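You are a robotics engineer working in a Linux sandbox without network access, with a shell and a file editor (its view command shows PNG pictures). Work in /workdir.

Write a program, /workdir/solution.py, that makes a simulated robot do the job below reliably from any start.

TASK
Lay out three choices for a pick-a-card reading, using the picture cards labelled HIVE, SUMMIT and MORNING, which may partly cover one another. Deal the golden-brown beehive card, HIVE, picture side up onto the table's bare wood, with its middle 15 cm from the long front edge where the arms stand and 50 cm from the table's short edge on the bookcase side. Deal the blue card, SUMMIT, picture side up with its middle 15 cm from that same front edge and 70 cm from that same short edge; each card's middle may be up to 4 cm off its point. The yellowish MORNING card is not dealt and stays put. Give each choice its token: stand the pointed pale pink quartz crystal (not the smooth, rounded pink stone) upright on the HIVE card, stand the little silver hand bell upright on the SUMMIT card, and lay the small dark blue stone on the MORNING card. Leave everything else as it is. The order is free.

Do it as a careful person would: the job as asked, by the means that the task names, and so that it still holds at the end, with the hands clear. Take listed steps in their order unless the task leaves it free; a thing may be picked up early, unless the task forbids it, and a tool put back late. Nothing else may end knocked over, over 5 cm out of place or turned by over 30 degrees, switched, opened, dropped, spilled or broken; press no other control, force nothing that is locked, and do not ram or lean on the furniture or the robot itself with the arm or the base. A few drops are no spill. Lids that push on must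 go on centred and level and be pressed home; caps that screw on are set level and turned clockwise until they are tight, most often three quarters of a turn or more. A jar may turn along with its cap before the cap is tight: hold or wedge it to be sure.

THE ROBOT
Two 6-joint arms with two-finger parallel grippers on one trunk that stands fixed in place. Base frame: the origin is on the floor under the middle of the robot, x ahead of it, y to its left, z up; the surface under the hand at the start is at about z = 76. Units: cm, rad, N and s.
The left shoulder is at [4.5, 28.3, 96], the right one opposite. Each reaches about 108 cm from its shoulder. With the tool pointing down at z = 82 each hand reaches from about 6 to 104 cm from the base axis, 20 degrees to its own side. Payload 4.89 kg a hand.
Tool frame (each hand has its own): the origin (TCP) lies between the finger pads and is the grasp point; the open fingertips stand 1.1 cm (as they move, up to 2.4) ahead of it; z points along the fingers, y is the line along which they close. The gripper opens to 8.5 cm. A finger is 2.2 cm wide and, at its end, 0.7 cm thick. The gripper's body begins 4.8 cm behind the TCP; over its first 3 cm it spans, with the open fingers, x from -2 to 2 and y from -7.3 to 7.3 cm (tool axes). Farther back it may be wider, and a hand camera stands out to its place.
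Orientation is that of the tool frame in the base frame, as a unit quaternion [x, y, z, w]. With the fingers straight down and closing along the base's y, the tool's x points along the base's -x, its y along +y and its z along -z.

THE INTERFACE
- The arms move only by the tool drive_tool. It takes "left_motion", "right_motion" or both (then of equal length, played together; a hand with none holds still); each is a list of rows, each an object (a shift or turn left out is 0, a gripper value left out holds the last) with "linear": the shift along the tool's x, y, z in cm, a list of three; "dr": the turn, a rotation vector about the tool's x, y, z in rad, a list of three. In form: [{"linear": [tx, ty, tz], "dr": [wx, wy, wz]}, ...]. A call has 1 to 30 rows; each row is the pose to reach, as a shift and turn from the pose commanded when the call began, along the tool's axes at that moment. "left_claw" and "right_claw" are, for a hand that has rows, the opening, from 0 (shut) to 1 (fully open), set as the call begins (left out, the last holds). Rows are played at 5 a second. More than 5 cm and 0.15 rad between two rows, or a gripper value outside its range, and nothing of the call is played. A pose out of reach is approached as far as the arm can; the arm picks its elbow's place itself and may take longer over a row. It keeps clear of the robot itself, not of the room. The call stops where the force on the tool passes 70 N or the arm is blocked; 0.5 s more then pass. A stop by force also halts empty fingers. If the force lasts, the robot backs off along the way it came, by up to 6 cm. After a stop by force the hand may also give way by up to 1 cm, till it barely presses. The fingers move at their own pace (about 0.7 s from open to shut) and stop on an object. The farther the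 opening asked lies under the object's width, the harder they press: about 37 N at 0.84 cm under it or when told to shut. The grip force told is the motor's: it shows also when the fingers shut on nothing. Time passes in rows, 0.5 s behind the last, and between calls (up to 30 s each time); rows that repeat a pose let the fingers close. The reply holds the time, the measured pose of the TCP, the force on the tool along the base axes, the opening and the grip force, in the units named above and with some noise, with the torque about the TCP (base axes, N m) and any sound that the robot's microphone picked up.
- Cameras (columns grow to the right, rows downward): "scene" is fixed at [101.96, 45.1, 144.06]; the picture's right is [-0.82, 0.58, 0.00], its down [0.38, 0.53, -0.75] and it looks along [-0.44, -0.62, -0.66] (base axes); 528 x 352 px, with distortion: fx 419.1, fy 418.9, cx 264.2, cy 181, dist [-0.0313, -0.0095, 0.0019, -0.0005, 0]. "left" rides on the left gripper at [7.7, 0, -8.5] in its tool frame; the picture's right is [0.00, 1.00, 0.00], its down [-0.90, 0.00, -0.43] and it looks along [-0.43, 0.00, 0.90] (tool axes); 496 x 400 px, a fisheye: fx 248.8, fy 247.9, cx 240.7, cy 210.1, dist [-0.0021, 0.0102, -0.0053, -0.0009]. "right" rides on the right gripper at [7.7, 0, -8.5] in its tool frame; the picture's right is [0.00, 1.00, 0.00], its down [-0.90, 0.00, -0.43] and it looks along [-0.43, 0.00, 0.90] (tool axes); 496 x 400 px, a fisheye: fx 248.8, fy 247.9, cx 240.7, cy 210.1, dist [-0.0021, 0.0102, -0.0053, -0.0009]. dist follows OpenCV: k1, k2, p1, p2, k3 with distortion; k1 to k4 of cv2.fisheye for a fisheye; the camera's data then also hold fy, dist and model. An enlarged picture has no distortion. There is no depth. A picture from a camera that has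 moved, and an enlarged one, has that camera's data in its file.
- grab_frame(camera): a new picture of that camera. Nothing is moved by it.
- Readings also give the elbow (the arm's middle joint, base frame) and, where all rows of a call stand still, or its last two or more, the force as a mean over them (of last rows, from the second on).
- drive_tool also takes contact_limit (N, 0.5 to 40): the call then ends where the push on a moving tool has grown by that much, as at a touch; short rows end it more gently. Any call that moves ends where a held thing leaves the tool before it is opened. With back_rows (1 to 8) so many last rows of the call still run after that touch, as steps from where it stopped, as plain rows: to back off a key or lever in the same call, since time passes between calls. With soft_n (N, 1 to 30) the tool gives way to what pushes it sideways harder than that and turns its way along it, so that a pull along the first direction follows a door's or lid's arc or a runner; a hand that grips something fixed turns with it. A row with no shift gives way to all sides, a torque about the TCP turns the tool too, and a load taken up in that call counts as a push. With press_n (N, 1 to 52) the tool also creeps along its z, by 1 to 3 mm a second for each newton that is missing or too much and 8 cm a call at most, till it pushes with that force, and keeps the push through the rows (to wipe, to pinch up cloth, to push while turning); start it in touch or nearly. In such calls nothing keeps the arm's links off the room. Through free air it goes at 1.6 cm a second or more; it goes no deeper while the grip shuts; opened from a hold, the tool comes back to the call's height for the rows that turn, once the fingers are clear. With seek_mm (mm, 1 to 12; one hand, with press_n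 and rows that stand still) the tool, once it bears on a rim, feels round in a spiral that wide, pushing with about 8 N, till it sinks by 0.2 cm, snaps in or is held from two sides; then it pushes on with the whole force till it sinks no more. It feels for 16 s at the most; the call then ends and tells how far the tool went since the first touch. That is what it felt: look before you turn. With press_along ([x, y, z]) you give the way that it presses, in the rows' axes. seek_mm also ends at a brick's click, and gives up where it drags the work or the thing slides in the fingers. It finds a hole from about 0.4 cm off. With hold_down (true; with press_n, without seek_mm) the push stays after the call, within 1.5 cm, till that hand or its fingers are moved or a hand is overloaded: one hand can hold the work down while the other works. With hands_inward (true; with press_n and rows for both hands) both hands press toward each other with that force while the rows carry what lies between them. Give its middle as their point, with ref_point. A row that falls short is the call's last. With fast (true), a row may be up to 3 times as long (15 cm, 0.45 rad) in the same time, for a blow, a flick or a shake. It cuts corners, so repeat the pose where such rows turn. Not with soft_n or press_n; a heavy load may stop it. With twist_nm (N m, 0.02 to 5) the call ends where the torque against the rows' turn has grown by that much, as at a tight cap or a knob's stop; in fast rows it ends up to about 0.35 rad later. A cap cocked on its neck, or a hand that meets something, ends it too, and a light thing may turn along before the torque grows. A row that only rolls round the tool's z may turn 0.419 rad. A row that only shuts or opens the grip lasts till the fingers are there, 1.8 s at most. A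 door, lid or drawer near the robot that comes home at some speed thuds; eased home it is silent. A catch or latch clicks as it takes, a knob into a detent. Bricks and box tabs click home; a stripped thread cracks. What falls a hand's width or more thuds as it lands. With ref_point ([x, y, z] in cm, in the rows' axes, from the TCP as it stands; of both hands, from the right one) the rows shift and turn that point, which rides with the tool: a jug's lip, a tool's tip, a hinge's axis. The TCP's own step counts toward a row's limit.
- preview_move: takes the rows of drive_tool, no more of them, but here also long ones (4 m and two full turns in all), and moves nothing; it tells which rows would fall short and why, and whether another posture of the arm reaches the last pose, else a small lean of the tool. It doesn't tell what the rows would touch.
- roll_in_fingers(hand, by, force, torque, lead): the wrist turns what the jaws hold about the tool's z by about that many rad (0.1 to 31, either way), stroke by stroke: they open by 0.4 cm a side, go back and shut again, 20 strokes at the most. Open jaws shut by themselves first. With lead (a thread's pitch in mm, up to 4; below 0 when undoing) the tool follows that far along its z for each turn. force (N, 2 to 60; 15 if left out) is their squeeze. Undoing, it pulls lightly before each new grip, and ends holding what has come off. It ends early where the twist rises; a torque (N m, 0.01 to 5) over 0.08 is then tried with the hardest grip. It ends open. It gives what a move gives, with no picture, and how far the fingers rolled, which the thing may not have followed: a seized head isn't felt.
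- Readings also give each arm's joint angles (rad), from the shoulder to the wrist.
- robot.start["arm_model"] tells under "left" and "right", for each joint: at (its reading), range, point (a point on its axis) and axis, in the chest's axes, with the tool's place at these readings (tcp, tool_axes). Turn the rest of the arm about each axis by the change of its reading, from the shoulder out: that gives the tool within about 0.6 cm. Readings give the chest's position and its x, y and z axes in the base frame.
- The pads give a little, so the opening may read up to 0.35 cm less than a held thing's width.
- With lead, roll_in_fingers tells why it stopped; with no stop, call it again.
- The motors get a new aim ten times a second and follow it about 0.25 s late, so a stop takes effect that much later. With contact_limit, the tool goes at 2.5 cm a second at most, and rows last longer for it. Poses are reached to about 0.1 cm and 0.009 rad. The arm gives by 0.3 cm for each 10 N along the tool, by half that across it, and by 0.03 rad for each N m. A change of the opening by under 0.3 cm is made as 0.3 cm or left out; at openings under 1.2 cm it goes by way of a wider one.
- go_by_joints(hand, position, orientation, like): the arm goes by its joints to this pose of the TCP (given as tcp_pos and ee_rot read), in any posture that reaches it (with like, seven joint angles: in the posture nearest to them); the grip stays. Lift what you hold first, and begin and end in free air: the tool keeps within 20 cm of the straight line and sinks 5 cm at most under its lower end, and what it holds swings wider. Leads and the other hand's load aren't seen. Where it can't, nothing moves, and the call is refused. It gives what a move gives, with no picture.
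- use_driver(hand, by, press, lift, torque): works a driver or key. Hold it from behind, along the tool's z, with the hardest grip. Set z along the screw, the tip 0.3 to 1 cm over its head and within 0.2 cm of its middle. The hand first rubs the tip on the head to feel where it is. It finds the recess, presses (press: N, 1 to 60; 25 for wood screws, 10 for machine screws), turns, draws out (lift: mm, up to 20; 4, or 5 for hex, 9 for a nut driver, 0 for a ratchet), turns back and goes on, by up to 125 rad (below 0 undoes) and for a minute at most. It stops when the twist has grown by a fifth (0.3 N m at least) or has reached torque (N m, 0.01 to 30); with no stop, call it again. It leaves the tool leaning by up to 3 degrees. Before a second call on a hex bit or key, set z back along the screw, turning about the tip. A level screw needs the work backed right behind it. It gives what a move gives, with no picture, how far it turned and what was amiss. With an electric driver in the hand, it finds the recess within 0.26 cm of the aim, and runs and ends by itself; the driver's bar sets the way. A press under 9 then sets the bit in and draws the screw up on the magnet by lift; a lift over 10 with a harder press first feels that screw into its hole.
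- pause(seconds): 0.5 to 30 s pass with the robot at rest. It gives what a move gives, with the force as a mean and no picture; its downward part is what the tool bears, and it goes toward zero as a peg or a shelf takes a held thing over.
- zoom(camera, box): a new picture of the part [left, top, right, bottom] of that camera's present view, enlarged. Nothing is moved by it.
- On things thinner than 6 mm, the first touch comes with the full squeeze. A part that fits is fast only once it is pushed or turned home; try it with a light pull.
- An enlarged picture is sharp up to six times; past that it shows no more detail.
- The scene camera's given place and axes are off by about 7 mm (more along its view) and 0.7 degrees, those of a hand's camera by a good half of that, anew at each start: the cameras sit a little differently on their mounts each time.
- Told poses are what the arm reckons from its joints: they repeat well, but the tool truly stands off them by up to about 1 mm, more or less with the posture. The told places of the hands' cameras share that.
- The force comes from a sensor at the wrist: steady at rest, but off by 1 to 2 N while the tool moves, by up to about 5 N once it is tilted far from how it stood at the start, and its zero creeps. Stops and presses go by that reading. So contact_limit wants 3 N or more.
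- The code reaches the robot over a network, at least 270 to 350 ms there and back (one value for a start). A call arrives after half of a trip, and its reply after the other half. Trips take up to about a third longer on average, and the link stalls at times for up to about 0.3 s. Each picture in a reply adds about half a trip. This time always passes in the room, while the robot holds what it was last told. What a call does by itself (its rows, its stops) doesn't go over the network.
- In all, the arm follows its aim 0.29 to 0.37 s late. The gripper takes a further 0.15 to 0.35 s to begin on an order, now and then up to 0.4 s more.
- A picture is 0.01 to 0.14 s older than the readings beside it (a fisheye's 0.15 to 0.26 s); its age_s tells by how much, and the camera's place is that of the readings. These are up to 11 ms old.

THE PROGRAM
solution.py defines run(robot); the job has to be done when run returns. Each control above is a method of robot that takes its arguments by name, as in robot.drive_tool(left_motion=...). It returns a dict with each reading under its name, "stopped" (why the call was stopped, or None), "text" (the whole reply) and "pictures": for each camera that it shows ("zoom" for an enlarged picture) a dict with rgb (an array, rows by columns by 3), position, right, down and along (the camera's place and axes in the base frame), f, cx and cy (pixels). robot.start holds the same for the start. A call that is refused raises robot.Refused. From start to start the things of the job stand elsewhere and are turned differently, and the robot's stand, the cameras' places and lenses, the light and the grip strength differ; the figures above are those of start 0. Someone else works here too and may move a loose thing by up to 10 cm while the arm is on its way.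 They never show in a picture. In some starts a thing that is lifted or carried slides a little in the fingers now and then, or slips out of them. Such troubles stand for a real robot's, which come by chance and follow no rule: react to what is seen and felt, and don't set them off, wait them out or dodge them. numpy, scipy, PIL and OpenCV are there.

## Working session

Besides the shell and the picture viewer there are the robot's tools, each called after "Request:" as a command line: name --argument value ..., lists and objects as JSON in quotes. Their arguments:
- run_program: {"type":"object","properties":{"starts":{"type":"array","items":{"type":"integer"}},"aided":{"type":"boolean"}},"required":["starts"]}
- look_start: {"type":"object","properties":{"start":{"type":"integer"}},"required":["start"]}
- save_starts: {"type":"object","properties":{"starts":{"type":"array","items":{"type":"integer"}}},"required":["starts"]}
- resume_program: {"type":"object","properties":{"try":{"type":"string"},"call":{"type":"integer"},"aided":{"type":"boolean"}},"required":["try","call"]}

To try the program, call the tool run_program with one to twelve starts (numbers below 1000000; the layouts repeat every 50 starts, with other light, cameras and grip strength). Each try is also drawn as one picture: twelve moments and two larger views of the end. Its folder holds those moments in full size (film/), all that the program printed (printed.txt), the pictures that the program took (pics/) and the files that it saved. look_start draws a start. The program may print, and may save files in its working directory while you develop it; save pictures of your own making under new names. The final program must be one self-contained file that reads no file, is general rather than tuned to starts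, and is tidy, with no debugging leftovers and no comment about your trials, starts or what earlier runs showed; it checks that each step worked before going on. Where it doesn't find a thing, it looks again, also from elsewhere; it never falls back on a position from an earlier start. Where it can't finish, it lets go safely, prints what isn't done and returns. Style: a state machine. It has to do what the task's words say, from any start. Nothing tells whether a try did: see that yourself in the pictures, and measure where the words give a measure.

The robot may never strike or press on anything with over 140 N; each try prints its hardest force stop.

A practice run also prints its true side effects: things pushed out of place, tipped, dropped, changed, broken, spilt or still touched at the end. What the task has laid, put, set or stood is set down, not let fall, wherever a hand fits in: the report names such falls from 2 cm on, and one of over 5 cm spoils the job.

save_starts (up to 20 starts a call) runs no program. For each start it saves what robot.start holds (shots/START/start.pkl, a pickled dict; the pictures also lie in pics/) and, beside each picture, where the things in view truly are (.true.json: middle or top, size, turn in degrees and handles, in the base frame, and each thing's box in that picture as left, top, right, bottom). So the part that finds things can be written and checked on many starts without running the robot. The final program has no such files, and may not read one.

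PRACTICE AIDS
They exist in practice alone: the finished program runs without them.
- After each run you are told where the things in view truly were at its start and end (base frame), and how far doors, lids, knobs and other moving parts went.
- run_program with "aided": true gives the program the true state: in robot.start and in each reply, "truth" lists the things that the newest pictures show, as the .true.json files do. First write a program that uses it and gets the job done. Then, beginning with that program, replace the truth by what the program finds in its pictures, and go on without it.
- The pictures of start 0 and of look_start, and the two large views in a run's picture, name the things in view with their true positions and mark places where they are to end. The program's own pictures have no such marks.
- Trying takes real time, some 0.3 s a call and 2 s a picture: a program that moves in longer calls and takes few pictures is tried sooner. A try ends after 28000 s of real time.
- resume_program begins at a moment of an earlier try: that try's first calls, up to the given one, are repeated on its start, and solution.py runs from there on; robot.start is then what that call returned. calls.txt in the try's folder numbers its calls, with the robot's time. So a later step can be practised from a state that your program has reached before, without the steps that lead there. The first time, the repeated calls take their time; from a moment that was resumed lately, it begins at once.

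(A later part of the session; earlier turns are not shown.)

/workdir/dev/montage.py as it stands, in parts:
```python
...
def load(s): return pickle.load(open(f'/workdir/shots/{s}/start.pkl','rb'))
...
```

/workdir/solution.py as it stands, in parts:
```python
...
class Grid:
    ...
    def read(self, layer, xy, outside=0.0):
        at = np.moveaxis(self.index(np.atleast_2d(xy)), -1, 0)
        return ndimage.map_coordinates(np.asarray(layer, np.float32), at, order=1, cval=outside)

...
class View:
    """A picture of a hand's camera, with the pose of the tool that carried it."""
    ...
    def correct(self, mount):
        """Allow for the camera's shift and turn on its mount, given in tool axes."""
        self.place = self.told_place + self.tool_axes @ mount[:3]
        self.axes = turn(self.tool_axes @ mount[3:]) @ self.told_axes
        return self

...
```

```bash
cd /workdir && cat dev/parts/p5_hand.py && cat dev/shim.py && cat dev/util.py
```

```text
# ---------------------------------------------------------------- the hands

CLEAR_Z = TABLE_Z + 30  # over everything that stands on the table
FULL_GAP = 8.5
PAD_HALF_WIDTH = 1.1
TIP_AHEAD = 2.4  # of the TCP, with the fingers less than half open
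TOOL_LENGTH, WRIST_LINK, WRIST_OFFSET, ARM_SPAN = 24.2, 10.0, 13.4, (20.0, 80.0)


class Hand:
    """One arm with its gripper and its camera."""

    def __init__(self, robot, side):
        self.robot, self.side = robot, side
        self.sign = 1 if side == "left" else -1
        self.reading = robot.start
        self.mount = np.zeros(6)
        self.base = np.add(robot.start["chest position"], robot.start["arm_model"][side]["point"][0])
        self.lens = View(robot.start["pictures"][side], self.tcp, self.axes)
        self.camera_place = self.axes.T @ (self.lens.place - self.tcp)
        self.camera_axes = self.axes.T @ self.lens.axes

    @property
    def tcp(self):
        return np.array(self.reading[f"{self.side}_tcp_pos"], float)

    @property
    def axes(self):
        return Rotation.from_quat(self.reading[f"{self.side}_ee_rot"]).as_matrix()

    @property
    def gap(self):
        return self.reading[f"{self.side}_finger_gap"]

    def outward(self, xy):
        return bearing(xy[:2] - self.base[:2])

    def reaches(self, tcp, axes):
        """Whether the arm takes this pose with ease, its wrist clear of the table and the trunk."""
        wrist = tcp - TOOL_LENGTH * axes[:, 2]
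        radius = length((wrist - self.base)[:2])
        if radius < 2 * WRIST_OFFSET or min(wrist[0], (tcp + axes @ self.camera_place)[0]) < self.base[0] + 16:
            return False
        swing = self.outward(wrist) + self.sign * np.arcsin(WRIST_OFFSET / radius)
        sideways = np.array([-np.sin(swing), np.cos(swing), 0.0])
        link = np.cross(axes[:, 2], sideways)
        if length(link) < 0.3:
            return False
        joint = wrist + self.sign * WRIST_OFFSET * sideways - WRIST_LINK * link / length(link)
        return (ARM_SPAN[0] < length(joint - self.base) < ARM_SPAN[1]
                and min(joint[2], wrist[2]) > TABLE_Z + 12)

    def _play(self, poses, **options):
        """Drive through the poses, a row each. Returns why the robot stopped, or None."""
        tcp, axes = self.tcp, self.axes
        for first in range(0, len(poses), 30):
            part = poses[first:first + 30]
            rows = [{"linear": (axes.T @ (p - tcp)).tolist(),
                     "dr": Rotation.from_matrix(axes.T @ a).as_rotvec().tolist()} for p, a in part]
            self.reading = self.robot.drive_tool(**{f"{self.side}_motion": rows}, **options)
            if self.reading["stopped"]:
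                break
            tcp, axes = part[-1]
        return self.reading["stopped"]

    def move(self, *way, step=4.0, swing=0.12, gap=None, **options):
        """Go straight from pose to pose and come to rest. Returns why the robot stopped, or None."""
        tcp, axes, poses = self.tcp, self.axes, []
        for goal, goal_axes in way:
            spin = Rotation.from_matrix(axes.T @ goal_axes).as_rotvec()
            count = int(max(length(goal - tcp) / step, length(spin) / swing)) + 1
            poses += [(tcp + (goal - tcp) * share, axes @ turn(spin * share))
                      for share in np.arange(1, count + 1) / count]
            tcp, axes = poses[-1]
        if gap is not None:
            options[f"{self.side}_claw"] = float(gap / FULL_GAP)
        return self._play(poses + poses[-1:] * 2, **options)

    def go(self, *way, **options):
        """A move that has to arrive."""
        stopped = self.move(*way, **options)
        if stopped or length((self.tcp - way[-1][0])[:2]) > 1.0:
            raise Trouble(f"the {self.side} hand did not arrive ({stopped or 'out of reach'})")

    def touch_down(self, depth):
        """Sink gently, by `depth` at most, till the tool bears on something. Returns whether it does."""
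        return bool(self.move((self.tcp - depth * UP, self.axes), step=0.12, contact_limit=3))

    def rise(self, by, **options):
        return self.move((self.tcp + by * UP, self.axes), **options)

    def set_gap(self, gap):
        self._play([(self.tcp, self.axes)] * 6, **{f"{self.side}_claw": float(gap / FULL_GAP)})

    def swivel(self, start, goal):
        """The poses from one pose to another that keep the camera on the robot's side of the wrist."""
        (tcp, axes), (goal_tcp, goal_axes) = start, goal
        yaws = [self.outward(p) + wrap(bearing(a[:, 1]) - np.pi / 2 - self.outward(p)) for p, a in (start, goal)]
        if abs(yaws[1] - yaws[0]) < 2.0:
            return [goal]
        return [((tcp + goal_tcp) / 2, turn(UP * (yaws[1] - yaws[0]) / 2) @ axes), goal]

    def travel(self, tcp, axes, gap=FULL_GAP):
        """Take the empty hand up, across and down to a pose."""
        level = max(CLEAR_Z, tcp[2])
        if self.tcp[2] < CLEAR_Z - 1:
            self.rise(CLEAR_Z - self.tcp[2])
        self.go(*self.swivel((self.tcp, self.axes), (np.array([*tcp[:2], level]), axes)), (tcp, axes), gap=gap)

    def rest(self):
        place = np.array([self.base[0] + 40, self.base[1] + 10 * self.sign, CLEAR_Z + 2])
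        if length(self.tcp - place) > 1:
            self.travel(place, attitude())

    def picture(self):
        self.reading = self.robot.grab_frame(camera=self.side)
        return View(self.reading["pictures"][self.side], self.tcp, self.axes).correct(self.mount)

    def enlarged(self, target, radius):
        """An enlarged picture of all that is within `radius` of the target."""
        local = self.camera_axes.T @ (self.axes.T @ (target - self.tcp) - self.camera_place - self.mount[:3])
        middle = self.lens.pixels(self.lens.place + self.lens.axes @ local)
        half = self.lens.focal[0] * np.arctan(radius / length(local))
        size = self.lens.rgb.shape[1::-1]
        box = np.concatenate([np.clip(middle - half, 0, size), np.clip(middle + half, 0, size)])
        reply = self.robot.zoom(camera=self.side, box=[int(round(edge)) for edge in box])
        return View(reply["pictures"]["zoom"], self.tcp, self.axes).correct(self.mount)

    def aim(self, target, side, slant):
        """Point the camera at the target from on high, `side` rad round it from the arm's own bearing."""
        camera_slant = np.arccos(self.camera_axes[2, 2])
        for share in (1.0, 0.6, 0.0):
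            for change in (0.0, -0.15, 0.15, -0.3, 0.3, -0.5, -0.7, -0.9):
                axes = attitude(self.outward(target) + side * share, slant + change - camera_slant)
                along, offset = axes @ self.camera_axes[:, 2], axes @ self.camera_place
                tcp = target - offset + along * (CLEAR_Z + offset[2] - target[2]) / along[2]
                if self.reaches(tcp, axes):
                    return self.travel(tcp, axes)
        raise Trouble(f"the {self.side} hand cannot look at {np.round(target[:2])}")

    def close_ups(self, target, radius, slant):
        """Three enlarged pictures of the target from different sides."""
        views = []
        for side, steeper in ((-0.9, 0.0), (0.0, 0.25), (0.9, 0.0)):
            self.aim(target, side, slant - steeper)
            views.append(self.enlarged(target, radius))
        return views

    def overview(self):
        """Wide pictures of this arm's half of the table, from attitudes that differ well."""
        views = []
        for ahead, inward, yaw, lean in ((48, -12, 0.0, -0.2), (62, 2, 1.2, 0.1), (76, 14, 0.0, 0.0),
                                         (72, 34, -1.1, 0.0), (62, 36, -0.2, 0.35), (48, 26, 0.2, -0.15)):
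            place = np.array([self.base[0] + ahead, self.base[1] - inward * self.sign, CLEAR_Z])
            self.travel(place, attitude(-yaw * self.sign, lean))
            views.append(self.picture())
        return views



# ======== development shim (not part of the final program)
import pickle as _pk
_LOG=open('log.txt','w')
def log(*a): print(*a,file=_LOG,flush=True)
K={}
class Spy:
    def __init__(s,r): s.r=r; s.start=r.start; s.Refused=r.Refused; s.n=0; s.note(r.start)
    def note(s,r):
        for t in r.get('truth') or []: K[t['name']]=t
    def __getattr__(s,name):
        def call(**k):
            r=getattr(s.r,name)(**k); s.n+=1; s.note(r)
            if name=='drive_tool':
                h='left' if 'left_motion' in k else 'right'
                extra=[l for l in r['text'].split('\n') if 'sound' in l or 'heard' in l or 'short' in l]
                log(f'  {s.n}',h[0],r['t'],r[h+'_tcp_pos'],'F',r[h+'_contact_force'],'gap',r[h+'_finger_gap'],r[h+'_finger_force'],(r['stopped'] or '')[:110],*extra)
            return r
        return call
def _keep(fn):
    def f(self,*a,**k):
        v=fn(self,*a,**k); d=dict(v.__dict__); d['truth']=dict(K); d['side']=self.side; d['args']=a; d['mount']=self.mount
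        d['rgb']=cv2.imencode('.png',v.rgb)[1]
        _pk.dump(d,open(f'v{self.robot.n:04d}_{self.side[0]}{fn.__name__[0]}_{TAG[0]}.pkl','wb')); return v
    return f
TAG=['x']
Hand.picture=_keep(Hand.picture); Hand.enlarged=_keep(Hand.enlarged)
def tr(*names):
    for n in names:
        t=K.get(n)
        if t: log('T',n[:15],t['centre'],t.get('own_corners') or (t['yaw'],t['tilt'],t['size']))
import glob,pickle,sys,os,numpy as np
from scipy.spatial.transform import Rotation
def loadparts(ns):
    for f in sorted(glob.glob('/workdir/dev/parts/p*.py')): exec(compile(open(f).read(),f,'exec'),ns)
def mkview(View,f,hand=None):
    r=pickle.load(open(f,'rb')); (c,p),=r['pictures'].items()
    h=hand or (c if c!='zoom' else 'right')
    if h+'_tcp_pos' in r: tcp=np.array(r[h+'_tcp_pos']); R=Rotation.from_quat(r[h+'_ee_rot']).as_matrix()
    else:
        s=int(f.split('start')[-1].split('/')[0]); d=pickle.load(open(f'/workdir/shots/{s}/start.pkl','rb')); q=d['pictures'][h]
        A0=np.column_stack([q[k] for k in('right','down','along')]); A=np.column_stack([p[k] for k in('right','down','along')]); M=A@A0.T
        R=M@Rotation.from_quat(d[h+'_ee_rot']).as_matrix(); tcp=p['position']+M@(np.array(d[h+'_tcp_pos'])-q['position'])
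    v=View(p,tcp,R); v.truth={t['name']:t for t in r.get('truth',[])}; v.file=f
    return v
import cv2
def lv(View,f):
    d=pickle.load(open(f,'rb')); v=View.__new__(View); v.__dict__.update(d); v.rgb=cv2.imdecode(d['rgb'],-1); v.file=f; return v
```

```bash
cd /workdir && cat dev/e6.py && cat dev/mont.py && ls dev dev/parts runs | head -80
```

```text
def run(robot):
    robot=Spy(robot); L=Hand(robot,'left'); R=Hand(robot,'right')
    o=np.array(K['bare table edge']['top'])[:2]-[48.5,0]
    rng=np.random.default_rng(int(L.tcp[0]*100))
    R.rest(); TAG[0]='over'; L.mount=mount_error(L.overview()); L.rest(); R.mount=mount_error(R.overview()); R.rest()
    ALL=('hive card','summit card','morning card','green stone','marbled breathe card')
    def look(n):
        TAG[0]=n.split()[0]; L.close_ups(over_table(K[n]['centre'],0.5),12,0.6); tr(*ALL)
    def pull(n,ang,goal):
        C=np.array(K[n]['own_corners'])[:,:2]; u=(C[1]-C[0]); v=(C[3]-C[0]); u/=length(u); v/=length(v)
        ins=1.1+rng.uniform(-.3,.3,2); spot=C[0]+ins[0]*u+ins[1]*v
        A=attitude(bearing(u+v),0.3); log('## pull',n,'ang',round(ang,2),ins.round(2))
        s=over_table(spot)-A@[1.1,0,2.4]
        L.travel(s+4*UP,A,gap=0.3); L.touch_down(4.5); log('## touch',round(L.tcp[2]-s[2],2))
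        p=L.tcp; d=over_table(heading(np.pi-ang)*20)-over_table([0,0]); e=over_table(goal)-over_table(K[n]['centre'])
        L.move((p+d,A),(p+e,A),step=0.6,press_n=3,press_along=(A.T@-UP).tolist()); L.rise(3,step=0.5)
        L.aim(over_table(goal),0,0.4); TAG[0]='wide'; L.picture()
    look('hive card'); pull('hive card',rng.uniform(0.3,0.9),o+[50,28]); L.aim(over_table(o+[75,10]),0,0.4); L.picture(); look('summit card')
    pull('summit card',rng.uniform(0.1,0.4),o+[51,11]); look('summit card'); look('hive card'); look('morning card'); L.rest()
    def views(n):
        TAG[0]=n.split()[1]; R.close_ups(over_table(K[n]['centre']+rng.normal(0,.6,3),2),7.5,0.75); tr(n)
    views('blue stone')
    for n,hc in (('quartz crystal',1.1),('hand bell',2.0)):
        views(n)
        c=over_table(K[n]['centre'],hc); y=R.outward(c)
        if n[0]=='q': y+=np.clip(wrap(np.radians(K[n]['yaw'])-y,np.pi),-.9,.9)
        A=attitude(y,0.45); off=np.array([0.4,0,1.8]); p=c-A@off
        R.travel(p+8*UP,A,gap=4.7); R.go((p,A),step=1); R.set_gap(0); R.rise(7)
        goal=o+[[50,28],[51,11],[72,20],[45,-25],[75,-25]][rng.integers(5)]+(rng.normal(0,.5,2)+[3,0])*(1 if n[0]=='q' else -1)
        B=attitude(R.outward(goal)+rng.uniform(-1.5,1.5),-0.6)
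        if not R.reaches(over_table(goal,4),B): B=attitude(R.outward(goal)+1.5,-0.6)
        q=over_table(goal,2.0)-B@off
        R.move((q+8*UP,B),step=2.5); R.move((q,B),step=1); R.set_gap(6); R.rise(8); robot.pause(seconds=3)
        R.aim(over_table(goal),0,0.4); TAG[0]='wide'; R.picture(); log('## toppled at',goal.round(1)); tr(n); views(n)
import sys,cv2,numpy as np
out=sys.argv[1]; cols=int(sys.argv[2]); fs=sys.argv[3:]
ims=[]
for f in fs:
    i=cv2.imread(f); c=np.zeros((496,528,3),np.uint8); i=i[:496,:528]; c[:i.shape[0],:i.shape[1]]=i
    cv2.putText(c,'/'.join(f.split('/')[-3:]),(3,12),0,0.42,(0,255,0),1); ims.append(c)
while len(ims)%cols: ims.append(ims[0]*0)
cv2.imwrite(out,np.vstack([np.hstack(ims[i:i+cols]) for i in range(0,len(ims),cols)]))
dev:
base.py
e1.py
e2.py
e3.py
e4.py
e5.py
e6.py
mont.py
montage.py
out
parts
shim.py
t1.py
t2.py
tr.py
tr2.py
util.py

dev/parts:
p1_geom.py
p5_hand.py

runs:
003_start0
004_start0
005_start0
006_start0
007_start1
007_start13
007_start16
007_start2
007_start22
007_start29
007_start3
007_start8
008_start14
008_start17
008_start25
008_start4
008_start5
008_start6
```

```bash
cd /workdir && python - <<'E'
p='dev/parts/p5_hand.py'; s=open(p).read()
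s=s.replace('''        self.reading = self.robot.grab_frame(camera=self.side)
        return View(self.reading["pictures"][self.side], self.tcp, self.axes).correct(self.mount)''','''        reply = self.robot.grab_frame(camera=self.side)
        return View(reply["pictures"][self.side], self.tcp, self.axes).correct(self.mount)''')
open(p,'w').write(s)
E
rm -rf runs/008_*; cat dev/parts/p*.py dev/shim.py dev/e6.py > solution.py
```

```text
(no output)
```

Request:
run_program --starts '[4]' --aided true

```text
start 4: the program ran to its end; ended at 330 s after 134 calls; force stops 0; side effects: quartz tipped; bell tipped; picture: runs/009_start4/film.png
truly, at the start (base frame, cm): hive card middle [79.6, 13.1, 76.8], its own corners [[71.4, 15.7, 77.1], [74.2, 6.5, 76.3], [87.8, 10.5, 76.4], [85.0, 19.8, 77.1]], 100% lying open; bare table edge top [43.5, 5.0, 76.0], turned -90.0 degrees; summit card middle [80.9, 12.3, 76.6], its own corners [[74.9, 18.5, 77.2], [77.3, 4.5, 76.1], [86.9, 6.2, 76.1], [84.4, 20.1, 77.1]], 100% lying open; quartz crystal middle [72.4, -14.4, 77.5], turned 6.0 degrees; hand bell middle [65.3, -15.5, 78.8], turned -95.0 degrees; blue stone middle [45.0, -34.8, 76.8], turned 34.0 degrees; morning card middle [82.0, 10.1, 76.1], its own corners [[74.1, 13.6, 76.0], [75.9, 4.0, 76.1], [89.8, 6.6, 76.0], [88.1, 16.1, 76.0]], 100% lying open; trust card middle [67.0, -37.6, 76.9], its own corners [[59.8, -32.9, 76.8], [60.0, -42.6, 76.8], [74.2, -42.3, 76.9], [74.0, -32.6, 76.9]], 100% lying open; moss card middle [67.0, -37.5, 76.8], its own corners [[59.8, -32.8, 76.8], [60.0, -42.5, 76.8], [74.2, -42.2, 76.8], [74.0, -32.5, 76.8]], 100% lying open; orchard card middle [67.0, -37.5, 76.7], its own corners [[59.8, -32.8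, 76.7], [60.0, -42.5, 76.7], [74.2, -42.2, 76.7], [74.0, -32.5, 76.7]], 100% lying open; nest card middle [67.0, -37.5, 76.5], its own corners [[59.8, -32.8, 76.5], [60.0, -42.5, 76.5], [74.2, -42.2, 76.5], [74.0, -32.5, 76.5]], 100% lying open; ember card middle [66.9, -37.5, 76.5], its own corners [[59.7, -32.8, 76.4], [59.9, -42.4, 76.4], [74.1, -42.2, 76.5], [73.9, -32.5, 76.4]], 100% lying open; path card middle [67.0, -37.6, 76.3], its own corners [[59.8, -32.9, 76.3], [60.1, -42.6, 76.3], [74.3, -42.2, 76.3], [74.0, -32.5, 76.3]], 100% lying open; lighter trigger middle [80.4, -33.5, 76.9], slid to -0.0 (shut 0.0, open 0.9); frost card middle [67.0, -37.5, 76.3], its own corners [[59.8, -32.7, 76.2], [60.0, -42.4, 76.2], [74.2, -42.2, 76.2], [74.0, -32.5, 76.2]], 100% lying open; candle lighter middle [80.7, -36.3, 76.9], turned -90.0 degrees
truly, at the end (base frame, cm): hive card middle [45.9, 31.5, 76.1], its own corners [[38.1, 35.1, 76.0], [39.6, 25.6, 76.0], [53.7, 27.8, 76.0], [52.1, 37.4, 76.0]], 100% lying open; bare table edge top [43.5, 5.0, 76.0], turned -90.0 degrees; summit card middle [46.0, 15.7, 76.0], its own corners [[38.9, 20.5, 76.0], [44.1, 7.3, 76.0], [53.1, 10.9, 76.0], [47.9, 24.1, 76.0]], 100% lying open; quartz crystal middle [72.0, -17.8, 76.8], turned -47.0 degrees; hand bell middle [68.0, -22.0, 76.7], turned -118.0 degrees; blue stone middle [45.0, -34.8, 76.8], turned 34.0 degrees; morning card middle [81.9, 10.1, 76.1], its own corners [[74.1, 13.5, 76.0], [75.8, 4.0, 76.1], [89.8, 6.6, 76.0], [88.0, 16.1, 76.0]], 100% lying open; trust card middle [67.0, -37.6, 76.9], its own corners [[59.8, -32.9, 76.8], [60.0, -42.6, 76.8], [74.2, -42.3, 76.9], [74.0, -32.6, 76.9]], 100% lying open; moss card middle [67.0, -37.5, 76.8], its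 own corners [[59.8, -32.8, 76.8], [60.0, -42.5, 76.8], [74.2, -42.2, 76.8], [74.0, -32.5, 76.8]], 100% lying open; ember card middle [66.9, -37.5, 76.5], its own corners [[59.7, -32.8, 76.4], [59.9, -42.4, 76.4], [74.1, -42.2, 76.5], [73.9, -32.5, 76.4]], 100% lying open; path card middle [67.0, -37.6, 76.3], its own corners [[59.8, -32.9, 76.3], [60.1, -42.6, 76.3], [74.3, -42.2, 76.3], [74.0, -32.5, 76.3]], 100% lying open; marbled listen card middle [67.5, -51.5, 76.1], its own corners [[59.9, -47.4, 76.0], [60.9, -57.1, 76.0], [75.1, -55.6, 76.0], [74.0, -45.9, 76.0]], 100% lying open; lighter trigger middle [80.4, -33.5, 76.9], slid to -0.0 (shut 0.0, open 0.9); purple stone middle [67.5, 46.0, 77.0], turned 145.0 degrees; shelter card middle [66.4, 46.1, 76.2], its own corners [[59.0, 50.5, 76.1], [59.6, 40.8, 76.1], [73.8, 41.7, 76.1], [73.2, 51.4, 76.1]], 100% lying open; rain card middle [66.5, 45.9, 76.1], its own corners [[59.1, 50.3, 76.1], [59.7, 40.6, 76.1], [73.9, 41.6, 76.1], [73.2, 51.3, 76.1]], 100% lying open
truly, parts that move: lighter trigger slides from 0 (shut) to 9 (open) mm: -0 at the start, -0 to -0 on the way, -0 at the end; bell clapper turns from -28 (shut) to 28 (open) degrees: -13.4 at the start, -13.4 to -13.4 on the way, -13.4 at the end
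```

```bash
cd /workdir && grep -E '^(##)|stopped|short' runs/009_start4/log.txt | grep -v 'as much as'; ls runs/009_start4 | tr '\n' ' '
cat > dev/vm.py <<'E'
# montage of shim views: vm.py OUT COLS SIZE files
import sys,cv2,pickle,numpy as np
out=sys.argv[1]; cols=int(sys.argv[2]); S=int(sys.argv[3]); ims=[]
for f in sys.argv[4:]:
    i=cv2.imdecode(pickle.load(open(f,'rb'))['rgb'],-1)[...,::-1]; k=S/max(i.shape[:2]); i=cv2.resize(i,None,fx=k,fy=k,interpolation=cv2.INTER_AREA)
    c=np.zeros((S,S,3),np.uint8); c[:i.shape[0],:i.shape[1]]=i[:S,:S]
    cv2.putText(c,f.split('start')[-1][:-4],(2,11),0,0.38,(0,255,0),1); ims.append(c)
while len(ims)%cols: ims.append(ims[0]*0)
cv2.imwrite(out,np.vstack([np.hstack(ims[i:i+cols]) for i in range(0,len(ims),cols)]))
E
python dev/vm.py dev/out/a.png 6 300 runs/009_start4/v*e_*.pkl
```

```text
## pull hive card ang 0.56 [0.91 1.21]
## touch 0.2
  40 l 105.0 [39.68, 34.32, 78.7] F [1.8, -0.5, 2.6] gap 0.22 0.2  left hand out of reach, approached as far as the arm can: row 6 (row 6: the arm would meet the robot's body; short by 0.1 cm and 0.0 rad)
## pull summit card ang 0.12 [1.02 1.19]
## touch 0.05
## toppled at [ 72.7 -19.9]
## toppled at [ 67.3 -20.3]
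calls.txt film film.png log.txt pics printed.txt solution.py v0004_lp_over.pkl v0006_lp_over.pkl v0008_lp_over.pkl v0010_lp_over.pkl v0012_lp_over.pkl v0014_lp_over.pkl v0017_rp_over.pkl v0019_rp_over.pkl v0021_rp_over.pkl v0023_rp_over.pkl v0025_rp_over.pkl v0027_rp_over.pkl v0030_le_hive.pkl v0032_le_hive.pkl v0034_le_hive.pkl v0044_lp_wide.pkl v0046_lp_wide.pkl v0048_le_summit.pkl v0050_le_summit.pkl v0052_le_summit.pkl v0061_lp_wide.pkl v0063_le_summit.pkl v0065_le_summit.pkl v0067_le_summit.pkl v0069_le_hive.pkl v0071_le_hive.pkl v0073_le_hive.pkl v0075_le_morning.pkl v0077_le_morning.pkl v0079_le_morning.pkl v0082_re_stone.pkl v0084_re_stone.pkl v0086_re_stone.pkl v0088_re_crystal.pkl v0090_re_crystal.pkl v0092_re_crystal.pkl v0104_rp_wide.pkl v0106_re_crystal.pkl v0108_re_crystal.pkl v0110_re_crystal.pkl v0112_re_bell.pkl v0114_re_bell.pkl v0116_re_bell.pkl v0128_rp_wide.pkl v0130_re_bell.pkl v0132_re_bell.pkl v0134_re_bell.pkl 
```

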